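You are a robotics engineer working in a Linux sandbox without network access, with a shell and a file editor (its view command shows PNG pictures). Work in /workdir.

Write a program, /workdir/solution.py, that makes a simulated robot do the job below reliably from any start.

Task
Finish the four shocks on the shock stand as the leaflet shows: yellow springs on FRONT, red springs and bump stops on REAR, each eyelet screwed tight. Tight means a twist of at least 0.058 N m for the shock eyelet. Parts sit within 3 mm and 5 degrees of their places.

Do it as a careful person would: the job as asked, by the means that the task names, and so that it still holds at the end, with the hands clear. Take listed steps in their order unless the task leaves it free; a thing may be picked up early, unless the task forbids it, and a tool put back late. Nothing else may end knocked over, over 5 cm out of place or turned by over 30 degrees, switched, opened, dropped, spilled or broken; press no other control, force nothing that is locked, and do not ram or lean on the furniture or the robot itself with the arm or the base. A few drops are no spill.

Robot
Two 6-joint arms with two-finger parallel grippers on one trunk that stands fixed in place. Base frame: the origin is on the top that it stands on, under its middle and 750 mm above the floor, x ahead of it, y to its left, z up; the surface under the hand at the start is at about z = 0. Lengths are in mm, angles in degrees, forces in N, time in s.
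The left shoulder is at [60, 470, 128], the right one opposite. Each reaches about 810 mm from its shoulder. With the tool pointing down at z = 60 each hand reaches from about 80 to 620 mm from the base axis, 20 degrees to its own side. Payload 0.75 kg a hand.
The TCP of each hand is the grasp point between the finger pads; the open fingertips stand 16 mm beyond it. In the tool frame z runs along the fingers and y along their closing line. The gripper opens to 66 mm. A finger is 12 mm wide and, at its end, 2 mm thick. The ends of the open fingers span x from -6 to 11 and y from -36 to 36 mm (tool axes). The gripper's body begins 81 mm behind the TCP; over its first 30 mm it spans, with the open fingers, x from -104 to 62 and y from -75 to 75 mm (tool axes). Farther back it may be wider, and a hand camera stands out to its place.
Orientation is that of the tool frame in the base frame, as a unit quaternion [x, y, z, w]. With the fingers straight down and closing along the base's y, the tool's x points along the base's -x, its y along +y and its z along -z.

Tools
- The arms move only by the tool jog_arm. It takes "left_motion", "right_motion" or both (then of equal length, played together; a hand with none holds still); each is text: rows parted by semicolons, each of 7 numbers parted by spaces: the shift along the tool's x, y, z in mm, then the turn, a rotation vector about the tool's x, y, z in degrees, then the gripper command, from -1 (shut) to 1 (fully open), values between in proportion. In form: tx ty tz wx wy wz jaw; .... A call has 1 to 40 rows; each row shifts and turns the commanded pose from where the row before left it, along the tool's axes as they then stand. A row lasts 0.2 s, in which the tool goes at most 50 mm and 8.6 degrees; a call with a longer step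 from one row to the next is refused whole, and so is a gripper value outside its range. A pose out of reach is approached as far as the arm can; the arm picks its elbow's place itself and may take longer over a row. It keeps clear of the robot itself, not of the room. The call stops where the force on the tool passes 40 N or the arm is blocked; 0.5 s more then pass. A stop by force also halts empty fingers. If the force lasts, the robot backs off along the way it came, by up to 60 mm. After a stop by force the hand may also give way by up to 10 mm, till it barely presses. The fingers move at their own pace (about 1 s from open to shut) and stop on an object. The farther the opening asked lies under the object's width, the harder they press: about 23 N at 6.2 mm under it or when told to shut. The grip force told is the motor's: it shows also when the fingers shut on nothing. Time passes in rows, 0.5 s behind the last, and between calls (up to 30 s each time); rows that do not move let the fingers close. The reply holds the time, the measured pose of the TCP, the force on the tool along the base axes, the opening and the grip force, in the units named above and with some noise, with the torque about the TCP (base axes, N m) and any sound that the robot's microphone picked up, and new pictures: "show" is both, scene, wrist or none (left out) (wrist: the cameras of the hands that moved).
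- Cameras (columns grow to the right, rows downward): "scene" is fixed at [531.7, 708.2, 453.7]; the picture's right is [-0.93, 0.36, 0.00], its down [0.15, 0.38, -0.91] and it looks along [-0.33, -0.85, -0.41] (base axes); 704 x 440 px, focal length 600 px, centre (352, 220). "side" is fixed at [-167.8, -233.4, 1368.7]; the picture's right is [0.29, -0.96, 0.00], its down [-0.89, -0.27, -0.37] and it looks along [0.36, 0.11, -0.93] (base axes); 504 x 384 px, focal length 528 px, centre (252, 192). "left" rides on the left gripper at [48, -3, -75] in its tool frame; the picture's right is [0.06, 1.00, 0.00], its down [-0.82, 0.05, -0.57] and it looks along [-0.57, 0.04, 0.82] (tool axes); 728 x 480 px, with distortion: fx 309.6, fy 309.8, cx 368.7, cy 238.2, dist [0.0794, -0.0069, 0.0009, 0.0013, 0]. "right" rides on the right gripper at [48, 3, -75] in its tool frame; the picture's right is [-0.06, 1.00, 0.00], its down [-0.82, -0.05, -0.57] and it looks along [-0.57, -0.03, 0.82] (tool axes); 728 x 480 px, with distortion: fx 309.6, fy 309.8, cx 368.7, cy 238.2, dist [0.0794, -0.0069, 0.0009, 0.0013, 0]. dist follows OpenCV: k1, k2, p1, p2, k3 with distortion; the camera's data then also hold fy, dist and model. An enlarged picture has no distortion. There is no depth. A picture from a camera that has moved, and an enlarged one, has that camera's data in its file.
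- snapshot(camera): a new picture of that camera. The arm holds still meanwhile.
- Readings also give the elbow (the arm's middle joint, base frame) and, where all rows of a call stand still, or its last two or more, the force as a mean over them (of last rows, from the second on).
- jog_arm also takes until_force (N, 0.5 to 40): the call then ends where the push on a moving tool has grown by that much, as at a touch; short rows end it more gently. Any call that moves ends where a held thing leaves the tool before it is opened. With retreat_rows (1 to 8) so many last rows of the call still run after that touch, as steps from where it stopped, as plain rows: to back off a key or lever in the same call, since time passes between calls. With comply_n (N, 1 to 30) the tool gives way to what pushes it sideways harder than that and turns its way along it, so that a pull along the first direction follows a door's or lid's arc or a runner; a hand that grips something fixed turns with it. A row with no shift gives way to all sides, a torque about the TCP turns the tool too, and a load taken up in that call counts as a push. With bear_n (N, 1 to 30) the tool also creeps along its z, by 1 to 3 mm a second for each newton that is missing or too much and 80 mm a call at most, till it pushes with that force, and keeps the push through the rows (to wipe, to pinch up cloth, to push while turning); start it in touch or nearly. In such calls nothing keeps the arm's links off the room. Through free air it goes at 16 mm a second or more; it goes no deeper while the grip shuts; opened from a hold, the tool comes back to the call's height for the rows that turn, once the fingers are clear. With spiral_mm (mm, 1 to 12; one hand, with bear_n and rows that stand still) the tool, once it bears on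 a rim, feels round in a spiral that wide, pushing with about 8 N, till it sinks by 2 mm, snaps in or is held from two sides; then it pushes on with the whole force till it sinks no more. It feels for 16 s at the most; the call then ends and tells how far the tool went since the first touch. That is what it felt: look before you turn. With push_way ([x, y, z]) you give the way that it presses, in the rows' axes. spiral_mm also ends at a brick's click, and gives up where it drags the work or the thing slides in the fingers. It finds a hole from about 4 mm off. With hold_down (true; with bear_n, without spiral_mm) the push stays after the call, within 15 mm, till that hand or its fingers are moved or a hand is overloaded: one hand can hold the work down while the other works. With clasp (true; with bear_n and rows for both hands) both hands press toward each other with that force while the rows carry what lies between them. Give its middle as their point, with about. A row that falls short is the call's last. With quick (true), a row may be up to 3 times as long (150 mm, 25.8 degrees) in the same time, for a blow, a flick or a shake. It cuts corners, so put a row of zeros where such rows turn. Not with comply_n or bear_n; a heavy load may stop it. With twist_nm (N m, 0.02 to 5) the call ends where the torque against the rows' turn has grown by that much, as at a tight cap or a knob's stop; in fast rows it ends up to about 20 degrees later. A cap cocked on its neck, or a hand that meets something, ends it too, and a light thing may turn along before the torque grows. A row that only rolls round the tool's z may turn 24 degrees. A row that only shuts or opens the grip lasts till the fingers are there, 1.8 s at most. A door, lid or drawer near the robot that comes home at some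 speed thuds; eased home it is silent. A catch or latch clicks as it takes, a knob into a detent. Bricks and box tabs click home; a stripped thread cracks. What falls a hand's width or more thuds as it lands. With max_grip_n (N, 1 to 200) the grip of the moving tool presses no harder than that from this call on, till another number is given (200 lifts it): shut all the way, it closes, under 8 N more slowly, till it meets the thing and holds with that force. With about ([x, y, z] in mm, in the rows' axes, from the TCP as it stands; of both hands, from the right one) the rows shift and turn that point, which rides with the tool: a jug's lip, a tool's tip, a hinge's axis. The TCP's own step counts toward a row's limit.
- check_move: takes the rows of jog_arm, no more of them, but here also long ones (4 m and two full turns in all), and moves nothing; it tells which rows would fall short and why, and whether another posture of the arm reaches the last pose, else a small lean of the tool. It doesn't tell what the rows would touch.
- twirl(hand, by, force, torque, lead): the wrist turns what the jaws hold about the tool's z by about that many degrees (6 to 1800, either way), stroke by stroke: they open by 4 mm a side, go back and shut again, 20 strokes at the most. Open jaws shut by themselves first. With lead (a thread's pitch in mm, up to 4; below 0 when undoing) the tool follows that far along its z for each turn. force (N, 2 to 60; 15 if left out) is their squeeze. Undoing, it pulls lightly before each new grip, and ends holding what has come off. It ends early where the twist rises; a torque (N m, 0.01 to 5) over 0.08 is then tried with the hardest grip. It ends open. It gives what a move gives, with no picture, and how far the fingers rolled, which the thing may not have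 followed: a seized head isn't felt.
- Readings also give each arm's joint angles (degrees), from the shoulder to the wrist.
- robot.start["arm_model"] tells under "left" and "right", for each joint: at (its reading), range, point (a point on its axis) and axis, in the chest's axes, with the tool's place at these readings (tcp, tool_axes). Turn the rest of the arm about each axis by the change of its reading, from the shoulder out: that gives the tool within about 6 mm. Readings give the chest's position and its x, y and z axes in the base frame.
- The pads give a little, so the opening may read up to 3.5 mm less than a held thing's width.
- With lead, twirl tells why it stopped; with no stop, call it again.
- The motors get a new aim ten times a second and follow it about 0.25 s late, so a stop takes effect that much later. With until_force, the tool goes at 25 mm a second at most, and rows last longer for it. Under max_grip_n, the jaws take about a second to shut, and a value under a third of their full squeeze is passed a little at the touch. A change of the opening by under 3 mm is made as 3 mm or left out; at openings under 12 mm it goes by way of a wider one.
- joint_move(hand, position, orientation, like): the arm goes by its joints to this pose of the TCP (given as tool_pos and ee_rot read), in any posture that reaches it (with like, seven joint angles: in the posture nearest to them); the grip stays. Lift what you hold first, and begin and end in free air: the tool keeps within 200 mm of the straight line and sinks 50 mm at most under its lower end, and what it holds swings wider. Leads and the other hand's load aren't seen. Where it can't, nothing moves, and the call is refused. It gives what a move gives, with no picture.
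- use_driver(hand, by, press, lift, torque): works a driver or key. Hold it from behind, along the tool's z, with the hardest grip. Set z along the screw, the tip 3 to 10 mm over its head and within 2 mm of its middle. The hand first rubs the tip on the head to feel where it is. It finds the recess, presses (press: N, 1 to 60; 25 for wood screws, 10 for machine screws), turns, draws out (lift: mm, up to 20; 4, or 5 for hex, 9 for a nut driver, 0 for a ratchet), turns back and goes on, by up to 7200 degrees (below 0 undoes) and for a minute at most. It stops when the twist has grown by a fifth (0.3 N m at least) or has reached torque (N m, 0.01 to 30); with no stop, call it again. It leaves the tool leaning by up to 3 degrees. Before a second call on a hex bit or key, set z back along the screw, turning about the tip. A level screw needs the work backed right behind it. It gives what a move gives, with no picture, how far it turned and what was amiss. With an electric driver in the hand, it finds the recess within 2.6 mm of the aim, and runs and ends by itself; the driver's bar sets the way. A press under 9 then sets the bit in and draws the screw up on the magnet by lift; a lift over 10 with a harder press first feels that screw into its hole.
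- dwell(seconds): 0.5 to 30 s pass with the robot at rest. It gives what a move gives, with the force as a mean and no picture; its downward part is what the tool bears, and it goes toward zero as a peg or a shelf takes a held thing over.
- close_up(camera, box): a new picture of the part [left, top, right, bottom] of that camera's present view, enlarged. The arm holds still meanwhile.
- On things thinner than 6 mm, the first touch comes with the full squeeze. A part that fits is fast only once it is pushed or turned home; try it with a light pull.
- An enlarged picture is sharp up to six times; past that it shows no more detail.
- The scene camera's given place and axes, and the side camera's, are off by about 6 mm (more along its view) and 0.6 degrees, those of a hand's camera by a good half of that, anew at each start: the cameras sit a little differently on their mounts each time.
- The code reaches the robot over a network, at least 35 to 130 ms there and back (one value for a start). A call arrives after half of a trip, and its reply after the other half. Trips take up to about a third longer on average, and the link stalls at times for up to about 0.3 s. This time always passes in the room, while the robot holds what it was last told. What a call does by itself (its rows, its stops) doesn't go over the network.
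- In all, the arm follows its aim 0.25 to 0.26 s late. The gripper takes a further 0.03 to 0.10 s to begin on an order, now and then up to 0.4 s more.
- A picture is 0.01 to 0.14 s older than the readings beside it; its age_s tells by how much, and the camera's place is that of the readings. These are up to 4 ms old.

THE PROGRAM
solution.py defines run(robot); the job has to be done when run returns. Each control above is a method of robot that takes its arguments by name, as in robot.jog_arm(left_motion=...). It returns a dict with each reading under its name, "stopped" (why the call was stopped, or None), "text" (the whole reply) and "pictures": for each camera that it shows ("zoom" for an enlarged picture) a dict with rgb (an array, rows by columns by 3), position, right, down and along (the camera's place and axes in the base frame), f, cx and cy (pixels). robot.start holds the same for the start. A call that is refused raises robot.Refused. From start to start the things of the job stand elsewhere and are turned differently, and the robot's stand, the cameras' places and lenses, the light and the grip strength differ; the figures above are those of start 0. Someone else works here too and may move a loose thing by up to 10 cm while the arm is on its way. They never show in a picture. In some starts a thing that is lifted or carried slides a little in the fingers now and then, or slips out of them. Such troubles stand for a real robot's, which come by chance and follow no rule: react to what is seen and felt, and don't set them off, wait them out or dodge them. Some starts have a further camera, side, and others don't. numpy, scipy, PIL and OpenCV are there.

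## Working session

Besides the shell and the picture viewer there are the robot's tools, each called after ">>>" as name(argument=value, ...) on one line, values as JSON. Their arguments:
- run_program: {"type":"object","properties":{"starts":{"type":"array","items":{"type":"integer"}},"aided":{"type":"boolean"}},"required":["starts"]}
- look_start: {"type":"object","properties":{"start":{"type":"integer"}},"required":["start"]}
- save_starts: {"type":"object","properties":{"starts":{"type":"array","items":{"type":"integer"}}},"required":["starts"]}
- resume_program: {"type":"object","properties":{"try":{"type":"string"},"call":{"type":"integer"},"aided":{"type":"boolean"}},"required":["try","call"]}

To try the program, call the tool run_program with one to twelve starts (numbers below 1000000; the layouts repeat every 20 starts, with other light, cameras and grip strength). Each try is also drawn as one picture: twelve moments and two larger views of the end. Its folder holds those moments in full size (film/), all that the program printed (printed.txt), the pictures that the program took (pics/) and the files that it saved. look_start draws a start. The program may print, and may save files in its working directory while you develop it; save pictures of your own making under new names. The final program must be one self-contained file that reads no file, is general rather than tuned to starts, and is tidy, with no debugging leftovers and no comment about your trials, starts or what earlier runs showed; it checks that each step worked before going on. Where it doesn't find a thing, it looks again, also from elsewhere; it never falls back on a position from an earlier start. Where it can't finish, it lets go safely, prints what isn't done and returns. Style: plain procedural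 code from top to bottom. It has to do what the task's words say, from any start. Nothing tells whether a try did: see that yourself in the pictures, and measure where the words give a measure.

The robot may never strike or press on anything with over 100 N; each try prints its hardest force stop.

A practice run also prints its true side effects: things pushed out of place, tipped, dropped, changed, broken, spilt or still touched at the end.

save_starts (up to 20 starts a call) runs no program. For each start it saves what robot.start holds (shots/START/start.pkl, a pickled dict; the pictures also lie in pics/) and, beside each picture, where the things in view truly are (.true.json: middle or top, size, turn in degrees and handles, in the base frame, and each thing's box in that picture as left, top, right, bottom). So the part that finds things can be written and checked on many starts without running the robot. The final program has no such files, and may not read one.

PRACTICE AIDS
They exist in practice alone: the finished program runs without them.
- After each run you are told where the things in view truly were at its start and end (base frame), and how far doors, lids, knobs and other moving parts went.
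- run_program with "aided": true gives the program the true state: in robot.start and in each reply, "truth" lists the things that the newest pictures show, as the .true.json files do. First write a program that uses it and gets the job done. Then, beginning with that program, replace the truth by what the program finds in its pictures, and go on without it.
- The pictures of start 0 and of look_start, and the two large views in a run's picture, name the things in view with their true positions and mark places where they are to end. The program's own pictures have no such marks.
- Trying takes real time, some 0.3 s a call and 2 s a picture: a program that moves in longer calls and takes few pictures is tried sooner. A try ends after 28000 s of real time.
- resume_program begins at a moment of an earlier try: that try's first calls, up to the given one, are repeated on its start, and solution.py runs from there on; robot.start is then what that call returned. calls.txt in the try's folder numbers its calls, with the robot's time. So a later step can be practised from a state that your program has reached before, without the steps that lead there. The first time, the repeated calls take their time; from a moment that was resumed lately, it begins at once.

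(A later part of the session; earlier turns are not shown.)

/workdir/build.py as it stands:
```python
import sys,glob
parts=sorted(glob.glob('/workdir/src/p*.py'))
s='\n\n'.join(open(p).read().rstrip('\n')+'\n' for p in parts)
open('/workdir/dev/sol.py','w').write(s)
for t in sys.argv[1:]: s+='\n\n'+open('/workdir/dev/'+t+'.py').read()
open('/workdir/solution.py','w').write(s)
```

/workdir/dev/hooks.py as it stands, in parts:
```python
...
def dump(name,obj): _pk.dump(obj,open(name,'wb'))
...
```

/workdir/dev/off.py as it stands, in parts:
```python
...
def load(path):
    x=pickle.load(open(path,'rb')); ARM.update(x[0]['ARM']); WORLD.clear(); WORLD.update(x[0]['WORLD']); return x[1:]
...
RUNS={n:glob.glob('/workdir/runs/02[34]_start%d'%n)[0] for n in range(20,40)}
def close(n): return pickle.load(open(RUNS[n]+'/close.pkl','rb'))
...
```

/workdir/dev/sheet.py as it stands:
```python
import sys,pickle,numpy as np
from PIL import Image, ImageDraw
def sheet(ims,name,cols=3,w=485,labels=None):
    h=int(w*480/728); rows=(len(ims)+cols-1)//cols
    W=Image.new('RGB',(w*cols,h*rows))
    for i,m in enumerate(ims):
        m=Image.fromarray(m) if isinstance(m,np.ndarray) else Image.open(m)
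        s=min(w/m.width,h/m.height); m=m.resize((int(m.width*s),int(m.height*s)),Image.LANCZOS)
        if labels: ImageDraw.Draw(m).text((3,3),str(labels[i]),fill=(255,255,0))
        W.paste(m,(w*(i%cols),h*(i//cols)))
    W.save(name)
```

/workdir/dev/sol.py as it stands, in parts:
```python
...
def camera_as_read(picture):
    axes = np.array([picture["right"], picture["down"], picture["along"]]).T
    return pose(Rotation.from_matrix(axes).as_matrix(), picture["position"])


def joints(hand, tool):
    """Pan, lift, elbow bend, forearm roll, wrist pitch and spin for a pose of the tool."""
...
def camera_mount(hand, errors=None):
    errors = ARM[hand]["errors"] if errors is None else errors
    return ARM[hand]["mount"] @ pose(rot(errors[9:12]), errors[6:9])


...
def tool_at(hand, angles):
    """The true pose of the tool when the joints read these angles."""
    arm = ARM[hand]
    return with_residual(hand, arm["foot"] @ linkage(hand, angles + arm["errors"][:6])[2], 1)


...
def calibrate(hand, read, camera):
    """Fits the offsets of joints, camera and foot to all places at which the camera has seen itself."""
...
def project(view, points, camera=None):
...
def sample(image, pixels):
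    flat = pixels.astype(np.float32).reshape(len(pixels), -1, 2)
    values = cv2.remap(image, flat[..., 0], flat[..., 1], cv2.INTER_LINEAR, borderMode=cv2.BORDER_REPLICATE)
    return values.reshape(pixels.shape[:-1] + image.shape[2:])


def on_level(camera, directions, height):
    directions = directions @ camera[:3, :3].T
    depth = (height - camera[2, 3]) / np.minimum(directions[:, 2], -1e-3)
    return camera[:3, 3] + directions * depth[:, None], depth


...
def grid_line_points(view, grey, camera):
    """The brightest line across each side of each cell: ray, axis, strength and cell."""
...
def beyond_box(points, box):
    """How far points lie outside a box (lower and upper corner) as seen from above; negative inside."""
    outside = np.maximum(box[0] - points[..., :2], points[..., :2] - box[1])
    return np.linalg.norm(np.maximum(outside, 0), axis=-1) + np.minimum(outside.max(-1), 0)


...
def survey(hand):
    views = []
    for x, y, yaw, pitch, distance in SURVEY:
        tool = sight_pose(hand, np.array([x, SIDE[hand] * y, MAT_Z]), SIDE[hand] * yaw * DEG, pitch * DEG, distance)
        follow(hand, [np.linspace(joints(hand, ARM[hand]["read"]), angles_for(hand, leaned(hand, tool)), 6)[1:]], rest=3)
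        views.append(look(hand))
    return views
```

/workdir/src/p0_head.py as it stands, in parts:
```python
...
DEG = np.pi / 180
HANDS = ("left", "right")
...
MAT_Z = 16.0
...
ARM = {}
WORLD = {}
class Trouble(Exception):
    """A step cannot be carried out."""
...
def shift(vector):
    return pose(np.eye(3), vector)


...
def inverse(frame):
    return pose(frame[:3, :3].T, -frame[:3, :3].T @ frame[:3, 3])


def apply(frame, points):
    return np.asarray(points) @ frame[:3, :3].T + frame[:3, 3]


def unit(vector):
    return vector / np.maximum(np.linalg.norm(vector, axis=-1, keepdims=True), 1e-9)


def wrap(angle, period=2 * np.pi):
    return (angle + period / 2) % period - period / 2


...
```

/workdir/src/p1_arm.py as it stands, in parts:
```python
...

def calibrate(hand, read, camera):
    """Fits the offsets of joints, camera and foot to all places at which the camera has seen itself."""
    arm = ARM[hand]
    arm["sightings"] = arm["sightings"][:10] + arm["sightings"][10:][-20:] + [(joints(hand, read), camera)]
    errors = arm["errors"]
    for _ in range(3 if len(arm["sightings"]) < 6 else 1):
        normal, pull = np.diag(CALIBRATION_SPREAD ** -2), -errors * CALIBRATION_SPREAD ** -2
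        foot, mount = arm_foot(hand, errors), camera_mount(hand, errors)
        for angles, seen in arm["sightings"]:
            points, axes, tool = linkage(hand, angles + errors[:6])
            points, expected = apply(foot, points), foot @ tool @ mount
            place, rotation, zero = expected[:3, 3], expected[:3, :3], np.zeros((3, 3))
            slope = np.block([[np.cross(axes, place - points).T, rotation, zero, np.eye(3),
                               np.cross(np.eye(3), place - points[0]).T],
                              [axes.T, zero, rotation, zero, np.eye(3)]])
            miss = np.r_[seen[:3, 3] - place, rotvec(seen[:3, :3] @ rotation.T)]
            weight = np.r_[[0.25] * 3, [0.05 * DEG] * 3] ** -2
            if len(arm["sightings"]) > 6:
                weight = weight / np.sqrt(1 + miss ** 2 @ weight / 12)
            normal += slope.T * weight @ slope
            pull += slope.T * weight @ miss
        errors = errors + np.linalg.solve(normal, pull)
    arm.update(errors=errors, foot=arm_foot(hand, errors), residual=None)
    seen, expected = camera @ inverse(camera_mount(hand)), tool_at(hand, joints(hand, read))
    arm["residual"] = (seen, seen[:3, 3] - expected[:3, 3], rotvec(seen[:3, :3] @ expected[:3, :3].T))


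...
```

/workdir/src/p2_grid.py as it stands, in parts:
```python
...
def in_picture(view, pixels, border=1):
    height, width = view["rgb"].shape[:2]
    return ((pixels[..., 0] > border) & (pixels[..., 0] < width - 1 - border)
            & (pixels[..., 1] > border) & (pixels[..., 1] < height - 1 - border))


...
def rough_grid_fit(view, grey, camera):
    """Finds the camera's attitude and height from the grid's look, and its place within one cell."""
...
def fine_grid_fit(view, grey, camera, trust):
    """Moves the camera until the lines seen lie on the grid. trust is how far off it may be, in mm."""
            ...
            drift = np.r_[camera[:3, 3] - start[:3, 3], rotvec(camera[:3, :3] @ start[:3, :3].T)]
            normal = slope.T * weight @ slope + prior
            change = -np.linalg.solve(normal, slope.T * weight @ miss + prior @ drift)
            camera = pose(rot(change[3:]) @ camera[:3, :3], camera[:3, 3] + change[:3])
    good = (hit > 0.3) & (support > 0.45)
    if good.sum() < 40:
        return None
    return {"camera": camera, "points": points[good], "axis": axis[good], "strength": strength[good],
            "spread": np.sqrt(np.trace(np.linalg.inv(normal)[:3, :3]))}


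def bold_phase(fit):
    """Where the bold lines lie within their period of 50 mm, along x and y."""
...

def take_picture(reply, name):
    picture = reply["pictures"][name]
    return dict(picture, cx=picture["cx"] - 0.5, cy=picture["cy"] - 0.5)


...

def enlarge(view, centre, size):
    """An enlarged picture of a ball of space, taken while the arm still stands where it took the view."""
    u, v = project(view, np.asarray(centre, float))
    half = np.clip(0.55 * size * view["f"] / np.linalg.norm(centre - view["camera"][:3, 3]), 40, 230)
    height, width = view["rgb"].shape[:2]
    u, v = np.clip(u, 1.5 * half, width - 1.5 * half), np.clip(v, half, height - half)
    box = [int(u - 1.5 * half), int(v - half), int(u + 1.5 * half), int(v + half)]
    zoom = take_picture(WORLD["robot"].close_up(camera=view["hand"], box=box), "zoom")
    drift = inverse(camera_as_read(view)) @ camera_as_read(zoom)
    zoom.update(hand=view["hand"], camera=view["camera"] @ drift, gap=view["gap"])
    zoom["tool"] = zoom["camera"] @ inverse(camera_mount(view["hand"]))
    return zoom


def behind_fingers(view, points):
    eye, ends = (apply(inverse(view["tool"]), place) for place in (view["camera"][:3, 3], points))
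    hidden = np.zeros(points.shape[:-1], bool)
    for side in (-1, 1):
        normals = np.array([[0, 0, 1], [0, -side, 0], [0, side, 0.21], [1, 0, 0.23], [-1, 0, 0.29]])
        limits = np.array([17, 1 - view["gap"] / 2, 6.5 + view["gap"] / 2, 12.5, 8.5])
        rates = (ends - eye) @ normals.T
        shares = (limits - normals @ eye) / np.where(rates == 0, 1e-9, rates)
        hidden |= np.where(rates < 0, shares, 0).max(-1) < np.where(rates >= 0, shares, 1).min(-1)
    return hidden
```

View /workdir/v/a.png

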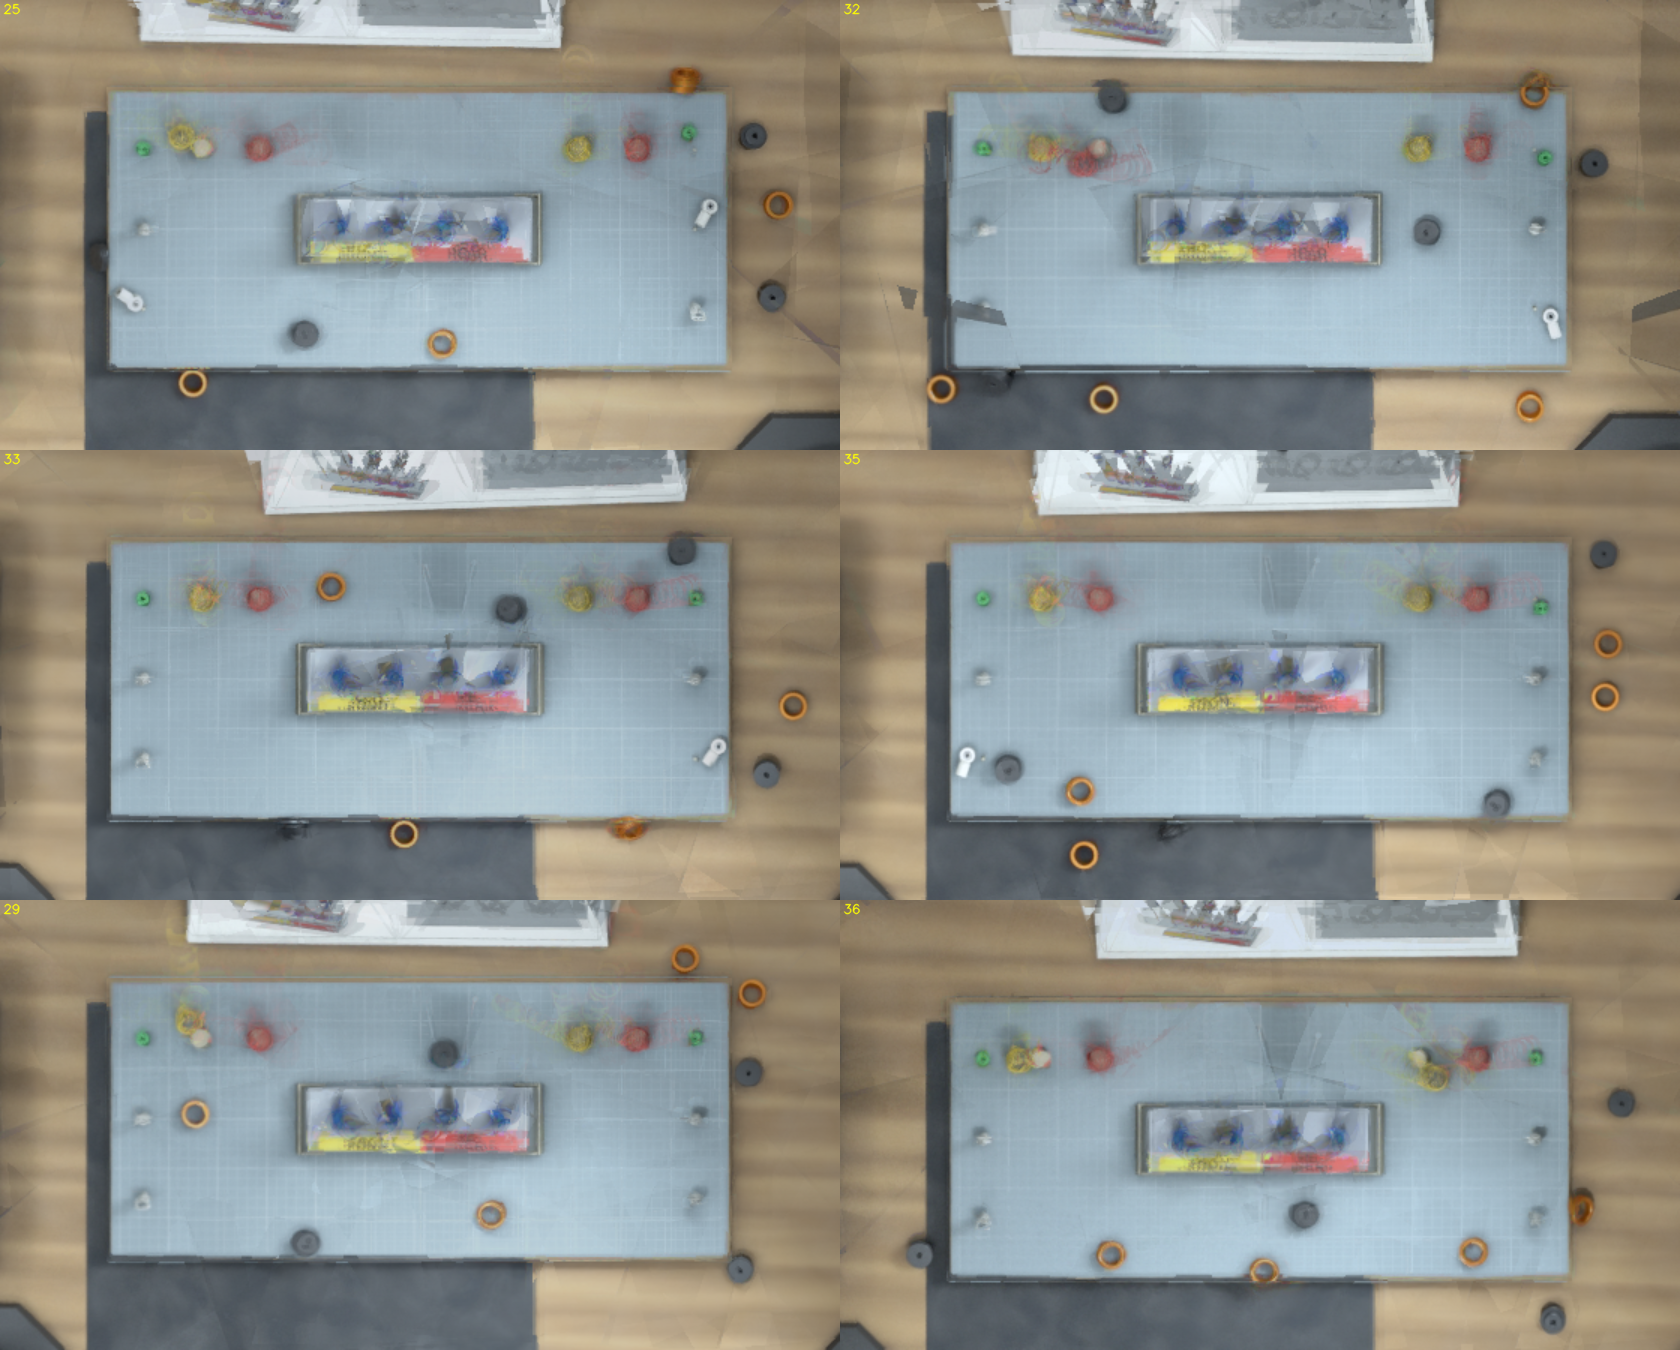

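```bash
cd /workdir && cat > dev/t19.py <<'E'
from off import *
for n in (20,29,32,36):
    V,off=load(RUNS[n]+'/survey.pkl')
    print(n,np.array([np.median(sample(v['rgb'],project(v,v['mat'])),0)[[0,2]] if len(v['mat']) else [0,0] for v in V]).T.astype(int))
V,off=load(RUNS[32]+'/survey.pkl'); sheet([V[0]['rgb'],V[4]['rgb'],V[6]['rgb']],'/workdir/v/a.png',3,600)
E
python3 dev/t19.py
```

```text
20 [[ 170  173  143  145  159  141  152  166  156  188  194  146  156  174  146  139  161  162]
 [ 188  192  156  157  174  154  166  183  171  220  226  167  179  203  169  160  186  187]]
29 [[ 164  168  134  128    0  160  126  172  162  165  182  149  159  175  146  132  162  173]
 [ 204  207  165  159    0  198  157  213  202  207  229  187  199  221  183  166  204  218]]
32 [[   0  191  147  174    0  165    0  190  172  165  173  134  148  160  149  130  163  176]
 [   0  230  175  210    0  200    0  229  208  191  201  152  170  183  170  150  185  202]]
36 [[ 186  186  178  175  154  158  157  159  184  172  172  155  150  160  150  139  171  166]
 [ 205  206  197  191  170  173  173  176  204  197  198  175  169  182  169  157  194  188]]
```

View /workdir/v/a.png

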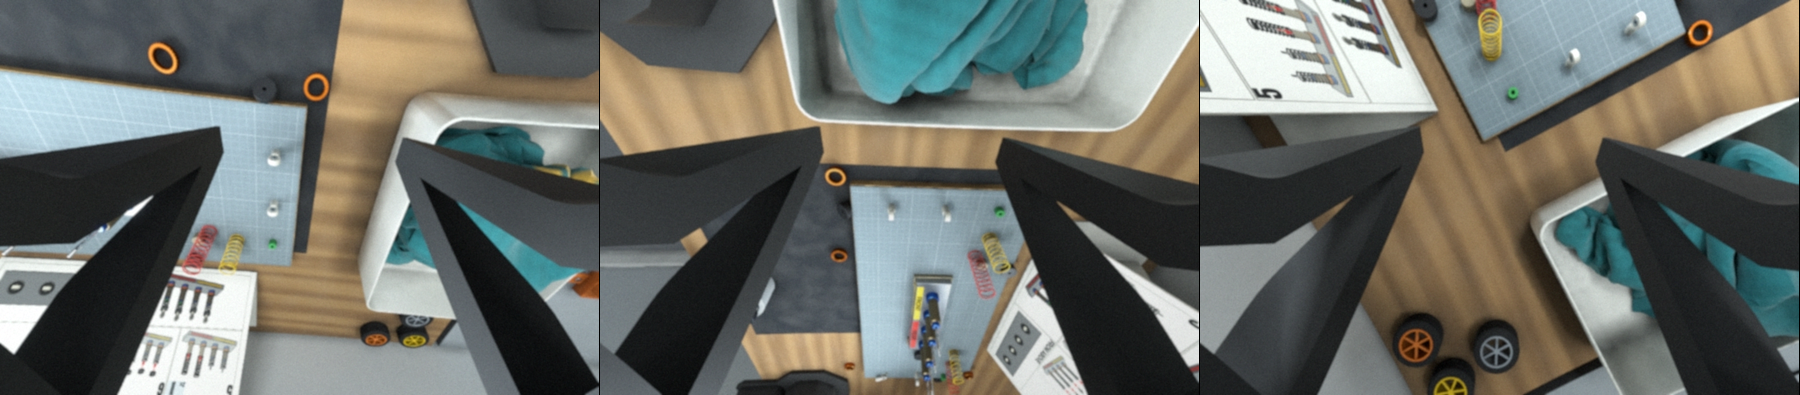

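```bash
cd /workdir && python3 - <<'E'
s=open('src/p2_grid.py').read()
a=s.index('def take_picture'); b=s.index('def enlarge')
s=s[:a]+'''def locate(view):
    """Gives a view its camera's true pose, from the grid where it shows, which also calibrates the arm."""
    hand = view["hand"]
    read, count = camera_as_read(view) @ inverse(ARM[hand]["mount"]), len(ARM[hand]["sightings"])
    expected = tool_at(hand, joints(hand, read)) @ camera_mount(hand)
    grey = np.log(view["rgb"].astype(np.float32).mean(2) + 25)
    fit = fine_grid_fit(view, grey, expected, 1.0) if count >= 6 else None
    if fit is None and count < 8:
        rough = rough_grid_fit(view, grey, expected)
        fit = None if rough is None else fine_grid_fit(view, grey, rough, 20.0)
        if fit is not None and len(fit["points"]) > 200:
            moved = fit["camera"][:2, 3] - expected[:2, 3]
            bold = WORLD.setdefault("bold", bold_phase(fit) - np.round(moved / 10) * 10)
            move = np.r_[wrap(moved + bold - bold_phase(fit), 50) - moved, 0]
            fit["camera"], fit["points"] = shift(move) @ fit["camera"], fit["points"] + move
        else:
            fit = None
    view.update(camera=expected if fit is None else fit["camera"], mat=np.zeros((0, 3)) if fit is None else fit["points"])
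    if fit is not None and fit["spread"] < 0.4:
        calibrate(hand, read, fit["camera"])
    return view


def as_view(picture, hand):
    return dict(picture, cx=picture["cx"] - 0.5, cy=picture["cy"] - 0.5, hand=hand, gap=ARM[hand]["gap"])


def look(hand):
    return locate(as_view(WORLD["robot"].snapshot(camera=hand)["pictures"][hand], hand))


def tool_in(view):
    return view["camera"] @ inverse(camera_mount(view["hand"]))


'''+s[b:]
a=s.index('    zoom = take_picture'); b=s.index('def behind_fingers')
s=s[:a]+'''    zoom = as_view(WORLD["robot"].close_up(camera=view["hand"], box=box)["pictures"]["zoom"], view["hand"])
    return dict(zoom, camera=view["camera"] @ inverse(camera_as_read(view)) @ camera_as_read(zoom))


'''+s[b:]
s=s.replace('''    eye, ends = (apply(inverse(view["tool"]), place) for place in (view["camera"][:3, 3], points))
''','''    mount = camera_mount(view["hand"])
    eye, ends = mount[:3, 3], apply(mount @ inverse(view["camera"]), points)
''')
open('src/p2_grid.py','w').write(s)
E
cat > src/p5_survey.py <<'E'
# ---------------------------------------------------------------- finding things

# Where each camera looks to get an overview: x, y to the hand's own side, yaw and pitch in degrees, distance.
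OVERVIEW = ((280, 40, 0, 15, 290), (400, 40, -180, 30, 290), (400, 160, -180, 30, 290), (280, 280, -90, 0, 340),
            (440, 280, -90, 30, 290), (480, 280, 60, 30, 340), (360, 280, 120, 30, 290), (320, 320, 30, 30, 290),
            (280, 240, 0, 0, 340))
CELL = 1.5
CELLS = np.stack(np.meshgrid(np.arange(90, 630, CELL), np.arange(-540, 540, CELL), indexing="ij"), -1)


def mosaic(views, heights):
    """The table from above at the given heights, as the logarithm of its colour over that of the mat."""
    points = np.dstack([CELLS, np.broadcast_to(heights, CELLS.shape[:2])]).astype(np.float32)
    mat, layers = np.vstack([view["mat"][::5] for view in views]), []
    for view in views:
        image = np.log(view["rgb"].astype(np.float32) + 12)
        pixels, way = project(view, points), view["camera"][:3, 3] - points
        seen = in_picture(view, pixels) & (unit(way)[..., 2] > 0.55)
        seen[seen] = ~behind_fingers(view, points[seen])
        reference = project(view, mat)[in_picture(view, project(view, mat)) & ~behind_fingers(view, mat)]
        if len(reference):
            layers.append(np.where(seen[..., None], sample(image - np.median(sample(image, reference), 0), pixels), np.nan))
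    layers = np.sort(layers, 0)
    count = np.isfinite(layers[..., :1]).sum(0, keepdims=True)
    middle = np.take_along_axis(layers, (count - 1) // 2, 0) + np.take_along_axis(layers, count // 2, 0)
    return np.nan_to_num(middle[0] / 2, nan=-1.0).astype(np.float32)


def smooth(image, width):
    return cv2.GaussianBlur(image.astype(np.float32), (0, 0), width / CELL)


def find_board(views):
    """The corners of the board, a little outside its light blue mat."""
    image = mosaic(views, MAT_Z)
    blue = (np.abs(image[..., 0] - image[..., 2]) < 0.14) & (image.mean(2) > -0.5)
    _, labels, stats, _ = cv2.connectedComponentsWithStats(cv2.morphologyEx(np.uint8(blue), cv2.MORPH_OPEN, np.ones((5, 5))))
    if len(stats) < 2 or stats[1:, 4].max() * CELL ** 2 < 5e4:
        raise Trouble("the board is not to be seen")
    mat = labels == 1 + stats[1:, 4].argmax()
    rows, columns = (np.nonzero(counts > 0.4 * counts.max())[0] for counts in (mat.sum(1), mat.sum(0)))
    return CELLS[rows[0], columns[0]] - 3.5, CELLS[rows[-1], columns[-1]] + 3.5
E
python3 build.py; cat > dev/t20.py <<'E'
from off import *
for n in range(20,40)[int(sys.argv[1])::2]:
    V,off=load(RUNS[n]+'/survey.pkl'); c=(WORLD['board'][0]+WORLD['board'][1])/2; t=time.time()
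    for v in V:
        if not len(v['mat']): locate(v)
    b=find_board(V); lev=np.where(beyond_box(CELLS,b)<0,16,0)
    M=[mosaic(V,h) for h in (lev+6,lev+24,40.)]
    print(n,b[0]-c,b[1]-c,[len(v['mat']) for v in V if len(v['mat'])<200],'%.1f'%(time.time()-t))
    pickle.dump((b,M,[(p['kind'],p['pose'][:3,3],p['truth']['tilt']) for p in WORLD['parts']],c),open('/workdir/v/m%d.pkl'%n,'wb'))
E
(python3 dev/t20.py 0 > v/o1.txt 2>&1 & python3 dev/t20.py 1 > v/o2.txt 2>&1; wait); cat v/o1.txt v/o2.txt
```

```text
20 [-142.00 -310.50] [ 141.00  311.50] [] 13.1
22 [-142.00 -312.00] [ 141.00  311.50] [] 11.2
24 [-142.00 -311.50] [ 141.00  310.50] [] 10.0
26 [-142.00 -311.00] [ 141.00  311.00] [] 9.0
28 [-142.00 -311.00] [ 141.00  311.00] [] 7.6
30 [-142.00 -311.00] [ 141.00  311.00] [] 11.3
32 [-142.00 -311.50] [ 141.00  312.00] [0, 0, 0] 21.2
34 [-142.00 -311.00] [ 141.00  311.00] [] 12.1
36 [-142.50 -311.50] [ 140.50  312.00] [] 14.4
38 [-142.00 -311.50] [ 141.00  312.00] [] 9.0
21 [-142.00 -311.00] [ 141.00  311.00] [] 13.0
23 [-142.00 -311.50] [ 141.00  312.00] [] 11.3
25 [-142.00 -311.50] [ 141.00  312.00] [] 10.0
27 [-142.00 -311.50] [ 141.00  312.00] [] 10.2
29 [-141.50 -311.00] [ 141.50  311.00] [0] 13.2
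31 [-142.00 -311.00] [ 141.00  311.00] [] 10.4
33 [-142.00 -311.00] [ 141.00  311.00] [] 11.6
35 [-142.00 -311.50] [ 141.00  312.00] [] 13.5
37 [-142.00 -311.50] [ 141.00  312.00] [] 13.4
39 [-142.00 -310.50] [ 141.00  311.50] [] 10.8
```

```bash
cd /workdir && cat > dev/t21.py <<'E'
from off import *
for n in range(20,40):
    V,off=load(RUNS[n]+'/survey.pkl')
    for h in HANDS:
        a=ARM[h]; a['residual']=None
        m=np.array([np.linalg.norm((tool_at(h,q)@camera_mount(h))[:3,3]-c[:3,3]) for q,c in a['sightings']])
        if m.max()>.7 or len(m)<9: print(n,h,m,a['errors'][:6]/DEG,a['errors'][6:9],a['errors'][12:15])
V,off=load(RUNS[32]+'/survey.pkl')
for v in V[:9]:
    grey=np.log(v['rgb'].astype(np.float32).mean(2)+25); h='left'; read=camera_as_read(v)@inverse(ARM[h]['mount']); ARM[h]['residual']=None; e=tool_at(h,joints(h,read))@camera_mount(h)
    d,ax,st,cell=grid_line_points(v,grey,e); P,_=on_level(e,d,MAT_Z); on=beyond_box(P,WORLD['board'])<-10; miss=wrap(P[np.arange(len(P)),ax],10)
    f=fine_grid_fit(v,grey,e,3.0)
    print(len(v['mat']),on.sum(),np.percentile(st[on],[25,50,75])*100,np.histogram(miss[on],np.arange(-5,5.1,1))[0],None if f is None else (len(f['points']),f['camera'][:3,3]-e[:3,3]))
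E
python3 dev/t21.py
```

```text
20 left [ 0.01  0.03  0.02] [ 0.61 -0.19 -0.02 -2.30  0.16  1.40] [ 1.59 -1.45 -0.39] [ 1.30 -3.42  0.11]
20 right [ 0.12  0.12  0.17  0.19  0.14  0.08] [-0.09 -0.16  0.12  0.39 -0.62  0.14] [-0.86  1.77 -5.49] [-1.54 -6.63  1.35]
21 left [ 0.13  0.23  0.14  0.11  0.01  0.07] [-0.55  0.17  0.35  1.72 -0.36  0.82] [ 0.09  3.04  1.38] [ 1.16  4.00 -0.52]
21 right [ 0.00  0.07  0.08] [ 0.18 -0.10  0.29  0.21 -2.87  2.15] [-1.51  2.20  1.91] [-5.76  3.23 -0.98]
22 left [ 0.24  0.22  0.03] [ 0.81 -0.23  0.24 -2.96  1.33 -1.51] [ 0.65 -3.35  2.64] [ 6.02 -2.53 -1.67]
22 right [ 0.12  0.27  0.21  0.07  0.17  0.10] [ 0.64  0.07  0.03 -1.99  0.65 -1.34] [-1.25  0.79 -2.97] [ 1.59 -2.44  0.49]
23 left [ 0.06  0.07  0.16  0.26  0.18] [-0.01 -0.11  0.13  0.08  0.11 -3.09] [ 3.34  2.47  2.29] [ 0.77 -4.79 -0.69]
23 right [ 0.04  0.14  0.11] [-0.42 -0.22 -0.29  1.20  2.14  0.23] [ 0.47  2.23 -5.12] [ 5.78 -4.94  3.43]
24 left [ 0.07  0.20  0.11  0.18  0.08] [ 0.12  0.22  0.28 -0.35 -0.12  0.44] [ 1.99  0.26  1.46] [ 0.76 -5.42  0.49]
24 right [ 0.18  0.24  0.09] [-0.29 -0.37  0.15  0.69 -2.29  2.18] [ 0.12 -0.55 -3.66] [-8.42 -4.59  1.66]
25 left [ 0.02  0.17  0.16] [-0.48  0.27  0.40  1.98 -0.91  1.27] [ 0.59  1.73  2.72] [-1.71  3.42 -1.40]
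25 right [ 0.10  0.12  0.33  0.36  0.24  0.10] [-0.57 -0.21  0.33  1.54  1.64 -3.81] [-0.65 -1.77  0.50] [ 7.99  4.68 -0.25]
26 left [ 0.18  0.23  0.09] [ 1.07 -0.04  0.28 -3.44 -0.11 -0.23] [ 0.45  4.58  2.48] [ 1.06 -1.82 -0.92]
26 right [ 0.19  0.12  0.19  0.18  0.20] [ 0.98  0.36  0.01 -3.66 -3.01 -0.33] [ 4.98  4.05 -1.80] [-8.98 -0.94  0.75]
27 left [ 0.04  0.02  0.04] [ 0.41  0.04  0.09 -1.58 -1.10  0.98] [-0.33  0.25 -0.51] [-3.48  5.78  0.18]
27 right [ 0.16  0.27  0.14  0.29  0.10  0.09] [-0.76  0.08  0.23  2.43 -0.02 -1.97] [ 1.64  3.80 -2.73] [-0.28  2.55  0.10]
28 left [ 0.12  0.11  0.20  0.08] [-0.07  0.29 -0.39  0.14  1.85 -1.73] [-1.88 -2.36 -3.74] [ 4.80  5.79 -0.61]
28 right [ 0.04  0.11  0.11] [ 0.31 -0.09 -0.12 -1.11  0.01 -2.50] [ 1.23 -0.02  0.60] [-0.04  6.38 -0.18]
29 left [ 0.10  0.15  0.09] [ 0.08 -0.24  0.16 -0.42 -1.35 -1.53] [ 0.96 -3.75 -0.75] [ 6.10  6.27  0.16]
29 right [ 0.07  0.19  0.20] [-0.04 -0.17 -0.32  0.45 -2.06  0.93] [ 0.83  2.49  3.61] [ 2.23  5.58 -1.72]
30 left [ 0.14  0.37  0.20  0.10  0.24  0.26] [-2.01  0.13 -0.20  6.47  0.25 -0.87] [ 3.82 -0.14 -1.57] [ 0.67 -0.59 -1.65]
30 right [ 0.09  0.14  0.10] [-0.22 -0.39  0.17  1.36 -1.01 -3.35] [ 2.90 -1.48 -2.39] [-1.31  2.61  1.22]
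31 left [ 0.03  0.11  0.12  0.25  0.09  0.28] [-0.82  0.03  0.39  2.67  0.16 -0.87] [ 0.93  2.58 -5.03] [ 2.85  2.23  1.71]
31 right [ 0.22  0.28  0.23] [-0.20  0.53 -0.05  0.57 -1.92 -1.31] [-2.09  1.17  2.20] [-5.85  2.77 -1.72]
32 left [ 0.05  0.07  0.05] [-0.11  0.22 -0.10 -0.00 -0.71 -1.84] [-2.29  4.26  2.51] [-1.49  5.48 -0.91]
32 right [ 0.26  0.28  0.24  0.15  0.16  0.32] [-1.13 -0.26  0.67  3.75  1.10 -3.48] [ 0.32  1.81  3.69] [ 7.41  0.86 -1.23]
33 left [ 0.05  0.14  0.15  0.11  0.20  0.24] [-0.55  0.03 -0.00  1.90  0.06  1.99] [-1.83  1.88  0.58] [-0.26  2.83 -0.69]
33 right [ 0.07  0.14  0.09] [ 0.09 -0.23  0.05 -0.09 -0.42  1.50] [-1.43 -1.94 -4.79] [-2.09  4.77  2.32]
34 left [ 0.19  0.16  0.22  0.12  0.18  0.19] [ 0.03  0.28 -0.06 -0.19  0.02 -2.68] [ 2.03  3.06 -4.22] [ 0.61  5.48 -0.29]
34 right [ 0.16  0.19  0.07] [-0.92  0.08  0.03  2.73  1.43  0.92] [-0.08 -2.68 -0.25] [ 5.60  3.24 -0.06]
35 left [ 0.11  0.23  0.04  0.18  0.08] [-1.21  0.05  0.02  3.72  1.71 -1.07] [ 3.67 -0.67 -1.82] [ 5.74 -8.41  0.37]
35 right [ 0.01  0.07  0.06] [ 0.85  0.57 -0.44 -3.44  1.30 -1.40] [ 3.29 -1.57 -1.17] [ 0.03 -0.90  0.51]
36 left [ 0.04  0.09  0.08] [-0.01 -0.18  0.06 -0.30  2.12  0.04] [ 0.87  3.62 -0.48] [-1.46 -4.64  0.72]
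36 right [ 0.02  0.09  0.09] [-0.22 -0.05 -0.21  0.56  0.74 -1.09] [-0.64 -1.76 -1.74] [-8.41 -5.97  0.61]
37 left [ 0.05  0.12  0.07  0.05  0.08  0.05] [ 0.26 -0.64 -0.01 -0.94 -0.70  0.15] [ 3.94  0.08  1.82] [-1.94 -4.81 -1.30]
37 right [ 0.02  0.07  0.06] [-0.41 -0.32  0.14  1.09 -1.09  4.08] [ 1.90 -1.19 -2.08] [-4.19 -6.47  0.91]
38 left [ 0.02  0.18  0.17  0.15  0.12] [ 0.66  0.32 -0.03 -2.23  0.92  3.21] [-2.16  0.44  0.87] [ 3.66 -3.96 -0.25]
38 right [ 0.20  0.16  0.07] [ 0.31  0.51 -0.08 -1.71  3.34 -0.15] [-0.78 -1.05  5.97] [ 9.68 -4.26 -3.06]
39 left [ 0.05  0.11  0.09] [ 0.70  0.08 -0.28 -2.48  1.12 -1.96] [ 0.80  4.20 -2.59] [ 1.88 -2.93  1.97]
39 right [ 0.07  0.24  0.13  0.18  0.08  0.13] [ 0.16 -0.08 -0.52 -0.59  1.10  0.22] [ 0.80  2.28 -0.53] [ 0.46 -3.12 -1.25]
0 1059 [ 0.71  0.97  1.37] [  30   39   47   70  243  382  118   56   44   30] (162, array([-0.19, -0.40, -0.69]))
463 1749 [ 0.79  1.05  1.46] [  51   75   76   77  149  997  166   67   47   44] (479, array([-0.23, -0.52, -0.25]))
613 1825 [ 0.85  1.13  1.59] [   42    54    64   112  1196   135    79    50    53    40] (609, array([ 0.35,  0.53, -0.05]))
668 1539 [ 0.83  1.08  1.54] [   24    33    45    54  1142    91    46    45    41    18] (671, array([ 0.46,  0.60, -0.08]))
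0 357 [ 0.53  0.69  1.01] [   4    5   11   24   69  120   99   16    6    3] None
262 784 [ 0.84  1.09  1.60] [  16   24   35  152  177  243   80   24   19   14] (264, array([-0.89,  0.93,  0.11]))
0 385 [ 0.82  1.03  1.80] [   2    2    0    1   11  315   45    3    2    4] (133, array([-1.00, -0.20,  0.21]))
528 708 [ 0.97  1.16  1.55] [   7    3    3    3  264  402   13    3    3    7] (530, array([ 0.05, -0.47, -0.10]))
359 652 [ 1.02  1.26  1.79] [  10   22   22   27   25  287  202   21   18   18] (364, array([-1.11, -0.93, -0.02]))
```

```bash
cd /workdir && python3 - <<'E'
s=open('src/p1_arm.py').read()
s=s.replace('def calibrate(hand, read, camera):','def calibrate(hand, read, camera, covariance):')
s=s.replace('''    arm["sightings"] = arm["sightings"][:10] + arm["sightings"][10:][-20:] + [(joints(hand, read), camera)]
''','''    certainty = np.linalg.inv(2 * covariance + np.diag(np.r_[[0.2] * 3, [0.04 * DEG] * 3] ** 2))
    arm["sightings"] = arm["sightings"][:9] + arm["sightings"][9:][-24:] + [(joints(hand, read), camera, certainty)]
''')
s=s.replace('for angles, seen in arm["sightings"]:','for angles, seen, weight in arm["sightings"]:')
s=s.replace('''            weight = np.r_[[0.25] * 3, [0.05 * DEG] * 3] ** -2
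''','')
s=s.replace('weight = weight / np.sqrt(1 + miss ** 2 @ weight / 12)','weight = weight / np.sqrt(1 + miss @ weight @ miss / 12)')
s=s.replace('normal += slope.T * weight @ slope\n            pull += slope.T * weight @ miss','normal += slope.T @ weight @ slope\n            pull += slope.T @ weight @ miss')
open('src/p1_arm.py','w').write(s)
s=open('src/p2_grid.py').read()
s=s.replace('''"spread": np.sqrt(np.trace(np.linalg.inv(normal)[:3, :3]))}''','''"covariance": np.linalg.inv(normal)}''')
a=s.index('    fit = fine_grid_fit(view, grey, expected, 1.0) if count'); b=s.index('def as_view')
s=s[:a]+'''    fit = first_grid_fit(view, grey, expected) if count < 6 else fine_grid_fit(view, grey, expected, 1.0)
    if fit is None and count >= 3:
        fit = fine_grid_fit(view, grey, expected, 2.5)
    if fit is None:
        view.update(camera=expected, mat=np.zeros((0, 3)))
    else:
        view.update(camera=fit["camera"], mat=fit["points"])
        calibrate(hand, read, fit["camera"], fit["covariance"])
    return view


'''+s[b:]
s=s.replace('def locate(view):','''def first_grid_fit(view, grey, expected):
    """A fit for an arm that is not yet calibrated. The bold lines tell which cell is which."""
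    rough = rough_grid_fit(view, grey, expected)
    fit = None if rough is None else fine_grid_fit(view, grey, rough, 20.0)
    if fit is None or len(fit["points"]) < 200:
        return None
    moved = fit["camera"][:2, 3] - expected[:2, 3]
    bold = WORLD.setdefault("bold", bold_phase(fit) - np.round(moved / 10) * 10)
    move = np.r_[wrap(moved + bold - bold_phase(fit), 50) - moved, 0]
    return dict(fit, camera=shift(move) @ fit["camera"], points=fit["points"] + move)


def locate(view):''')
open('src/p2_grid.py','w').write(s)
E
python3 build.py; cat > dev/t20.py <<'E'
from off import *
for n in range(20,40)[int(sys.argv[1])::2]:
    V,off=load(RUNS[n]+'/survey.pkl'); c=(WORLD['board'][0]+WORLD['board'][1])/2; t=time.time(); out=''
    for h in HANDS: ARM[h].update(errors=np.zeros(18),foot=np.eye(4),residual=None,sightings=[])
    V=V[1:9]+V[:1]+V[10:]+V[9:10]
    for v in V: locate(v)
    for v in V:
        if not len(v['mat']): locate(v)
    for h in HANDS:
        a=ARM[h]; a['residual']=None; mm=[]
        for p,vs in close(n):
            for v in vs:
                if v['hand']==h:
                    e=tool_at(h,joints(h,camera_as_read(v)@inverse(a['mount'])))@camera_mount(h); q=p['pose'][:3,3]
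                    mm.append(np.linalg.norm(apply(e@inverse(v['camera']),q)-q))
        out+=' %s %d med %.2f max %.2f'%(h,len(a['sightings']),np.median(mm),max(mm))
    b=find_board(V); lev=np.where(beyond_box(CELLS,b)<0,16,0)
    M=[mosaic(V,h) for h in (lev+6,lev+24,40.)]
    print(n,out,b[0]-c,b[1]-c,[len(v['mat']) for v in V if len(v['mat'])<200],'%.1f'%(time.time()-t))
    pickle.dump((b,M,[(p['kind'],p['pose'][:3,3],p['truth']['tilt']) for p in WORLD['parts']],c),open('/workdir/v/m%d.pkl'%n,'wb'))
    pickle.dump(({'ARM':ARM,'WORLD':WORLD},V,off),open(RUNS[n]+'/survey2.pkl','wb'))
E
(python3 dev/t20.py 0 > v/o1.txt 2>&1 & python3 dev/t20.py 1 > v/o2.txt 2>&1; wait); cat v/o1.txt v/o2.txt
```

```text
20  left 9 med 0.40 max 0.72 right 9 med 0.30 max 0.43 [-142.00 -310.50] [ 141.00  311.50] [] 30.3
22  left 9 med 0.38 max 0.77 right 9 med 0.50 max 0.65 [-142.00 -312.00] [ 141.00  311.50] [] 26.3
24  left 9 med 0.39 max 0.71 right 9 med 0.26 max 0.41 [-142.00 -311.50] [ 141.00  312.00] [] 39.2
26  left 9 med 0.32 max 0.45 right 9 med 0.49 max 1.36 [-142.00 -311.00] [ 141.00  311.00] [] 31.5
28  left 9 med 0.25 max 0.47 right 9 med 0.32 max 0.55 [-142.00 -311.00] [ 141.00  311.00] [] 29.9
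30  left 9 med 0.46 max 0.57 right 9 med 0.36 max 0.66 [-142.00 -311.00] [ 141.00  311.00] [] 36.6
32  left 8 med 0.29 max 0.56 right 9 med 0.36 max 0.61 [-142.00 -311.50] [ 141.00  312.00] [0, 134, 163] 42.1
34  left 9 med 0.33 max 0.64 right 9 med 0.27 max 0.51 [-142.00 -311.00] [ 141.00  311.00] [] 27.5
36  left 9 med 0.24 max 0.52 right 9 med 0.28 max 0.36 [-142.50 -311.50] [ 140.50  312.00] [] 25.6
38  left 9 med 0.26 max 0.43 right 9 med 0.48 max 0.78 [-142.00 -311.50] [ 141.00  312.00] [] 21.5
21  left 9 med 0.27 max 0.37 right 9 med 0.30 max 0.77 [-142.00 -311.00] [ 141.00  311.00] [] 20.6
23  left 9 med 0.24 max 0.39 right 9 med 0.22 max 0.38 [-142.00 -311.50] [ 141.00  312.00] [] 28.6
25  left 9 med 0.32 max 0.48 right 9 med 0.32 max 0.53 [-142.00 -311.50] [ 141.00  312.00] [] 33.1
27  left 9 med 0.31 max 0.56 right 9 med 0.38 max 0.70 [-142.00 -311.50] [ 141.00  312.00] [] 29.7
29  left 9 med 0.29 max 0.44 right 9 med 0.30 max 0.42 [-141.50 -311.00] [ 141.50  312.50] [141] 30.0
31  left 9 med 0.42 max 0.62 right 9 med 0.41 max 0.54 [-142.00 -311.00] [ 141.00  311.00] [] 25.4
33  left 9 med 0.31 max 0.43 right 9 med 0.23 max 0.61 [-142.00 -311.00] [ 141.00  311.00] [] 40.8
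35  left 9 med 0.40 max 0.53 right 9 med 0.25 max 0.56 [-142.00 -311.50] [ 141.00  312.00] [] 40.4
37  left 9 med 0.29 max 0.45 right 9 med 0.34 max 0.71 [-142.00 -311.50] [ 141.00  312.00] [] 24.7
39  left 9 med 0.32 max 0.47 right 9 med 0.38 max 0.78 [-142.00 -310.50] [ 141.00  311.50] [] 32.0
```

```bash
cd /workdir && cat > dev/t22.py <<'E'
from off import *
cv2.setNumThreads(1)
def oddity(image):
    found=[image-np.median([np.roll(image,k,axis) for k in range(-30,31,4)]+[image],0) for axis in (0,1)]
    return np.where((np.abs(found[0]).sum(2)<np.abs(found[1]).sum(2))[...,None],*found)
R={}
for n in range(20,40):
    b,M,T,c=pickle.load(open('/workdir/v/m%d.pkl'%n,'rb')); A=[oddity(m) for m in M[:2]]
    pickle.dump(A,open('/workdir/v/a%d.pkl'%n,'wb'))
    for kind,P,tl in T+[('peg',np.r_[c+[80,d],22],0) for d in (-218,-160,160,218) if min(np.linalg.norm(t[1][:2]-c-[80,d]) for t in T)>15]:
        d=np.linalg.norm(CELLS-P[:2],axis=2); r={'cup':10,'collar':13,'eyelet':5,'bump stop':5,'peg':7}.get(kind,12); m=(d<r)&(d>(9 if kind=='collar' else -1))
        bg=np.median(M[0][(d>25)&(d<35)],0); where='mat' if P[2]>16 else 'dark' if M[0][(d>16)&(d<22)].mean(1).__lt__(-.6).mean()>.35 else 'wood'
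        f=lambda x:[x.mean(),x[0]-x[1],x[1]-x[2]]
        R.setdefault((kind,where,'up' if tl in(0,180) else 'odd'),[]).append(f(M[0][m].mean(0))+f(A[0][m].mean(0))+f(A[1][m].mean(0)))
for k in sorted(R):
    a=np.array(R[k]); print('%-28s %2d'%(' '.join(k),len(a)),' '.join('%5.2f/%5.2f'%(a[:,j].min(),a[:,j].max()) for j in range(9)))
E
python3 dev/t22.py
```

```text
bump stop mat up             40 -0.74/-0.47 -0.63/-0.38  0.49/ 0.60 -0.40/-0.10 -0.72/-0.41  0.15/ 0.52 -0.16/-0.00 -0.36/-0.12  0.01/ 0.25
collar dark odd               5 -1.04/-0.80  0.57/ 0.67  0.69/ 0.86 -0.44/-0.15  0.18/ 0.34  0.50/ 0.61 -0.20/-0.01  0.07/ 0.17  0.16/ 0.27
collar dark up               29 -0.92/-0.42  0.43/ 0.70  0.61/ 0.97 -0.33/ 0.34  0.17/ 0.49  0.33/ 0.69 -0.15/-0.01  0.02/ 0.14  0.04/ 0.21
collar mat up                32 -0.86/-0.21  0.30/ 0.63  0.40/ 0.82 -0.45/-0.02  0.15/ 0.51  0.28/ 0.75 -0.22/ 0.06 -0.01/ 0.16 -0.01/ 0.25
collar wood odd               4 -0.69/-0.57  0.53/ 0.61  0.66/ 0.87 -0.35/-0.18  0.14/ 0.33  0.39/ 0.55 -0.09/-0.03  0.06/ 0.09  0.06/ 0.13
collar wood up               10 -0.83/-0.43  0.57/ 0.68  0.79/ 0.97 -0.32/-0.01  0.23/ 0.33  0.44/ 0.63 -0.15/-0.04  0.03/ 0.11  0.05/ 0.24
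cup dark odd                  5 -1.17/-1.06  0.05/ 0.13 -0.01/ 0.08 -0.49/-0.03 -0.18/ 0.04 -0.22/ 0.03 -0.35/ 0.01 -0.08/ 0.00 -0.14/-0.00
cup dark up                  21 -1.16/-0.51  0.06/ 0.09  0.00/ 0.04 -0.54/ 0.02 -0.23/ 0.01 -0.31/ 0.01 -0.39/ 0.04 -0.21/ 0.00 -0.28/ 0.00
cup mat up                   42 -1.08/-0.44  0.05/ 0.10  0.00/ 0.03 -0.63/ 0.01 -0.24/ 0.08 -0.27/ 0.06 -0.42/ 0.00 -0.17/ 0.07 -0.23/ 0.02
cup wood odd                  1 -0.93/-0.93  0.12/ 0.12  0.07/ 0.07 -0.54/-0.54 -0.16/-0.16 -0.22/-0.22 -0.26/-0.26 -0.09/-0.09 -0.13/-0.13
cup wood up                  11 -1.03/-0.54  0.06/ 0.08  0.00/ 0.03 -0.46/-0.06 -0.23/-0.03 -0.29/-0.03 -0.40/-0.02 -0.22/-0.01 -0.29/-0.01
eyelet mat odd               11  0.12/ 0.34  0.08/ 0.12  0.02/ 0.09  0.15/ 0.32  0.09/ 0.13  0.02/ 0.08 -0.00/ 0.34 -0.00/ 0.09  0.00/ 0.05
eyelet mat up                37 -0.16/ 0.09  0.05/ 0.08  0.05/ 0.08 -0.08/ 0.12  0.05/ 0.08  0.04/ 0.07  0.16/ 0.35  0.07/ 0.13 -0.01/ 0.09
long spring mat up           40 -0.74/-0.50  0.53/ 0.73  0.04/ 0.20 -0.33/-0.15  0.28/ 0.50 -0.17/ 0.13 -0.25/-0.06  0.25/ 0.50 -0.17/ 0.10
peg mat up                   18 -0.33/-0.02  0.14/ 0.35  0.17/ 0.34  0.01/ 0.17  0.07/ 0.20  0.03/ 0.18 -0.01/ 0.11  0.01/ 0.13 -0.09/ 0.14
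short spring mat up          40 -0.59/-0.33  0.19/ 0.28  0.47/ 0.68 -0.22/-0.04  0.03/ 0.19  0.23/ 0.56 -0.14/ 0.04  0.05/ 0.17  0.18/ 0.49
```

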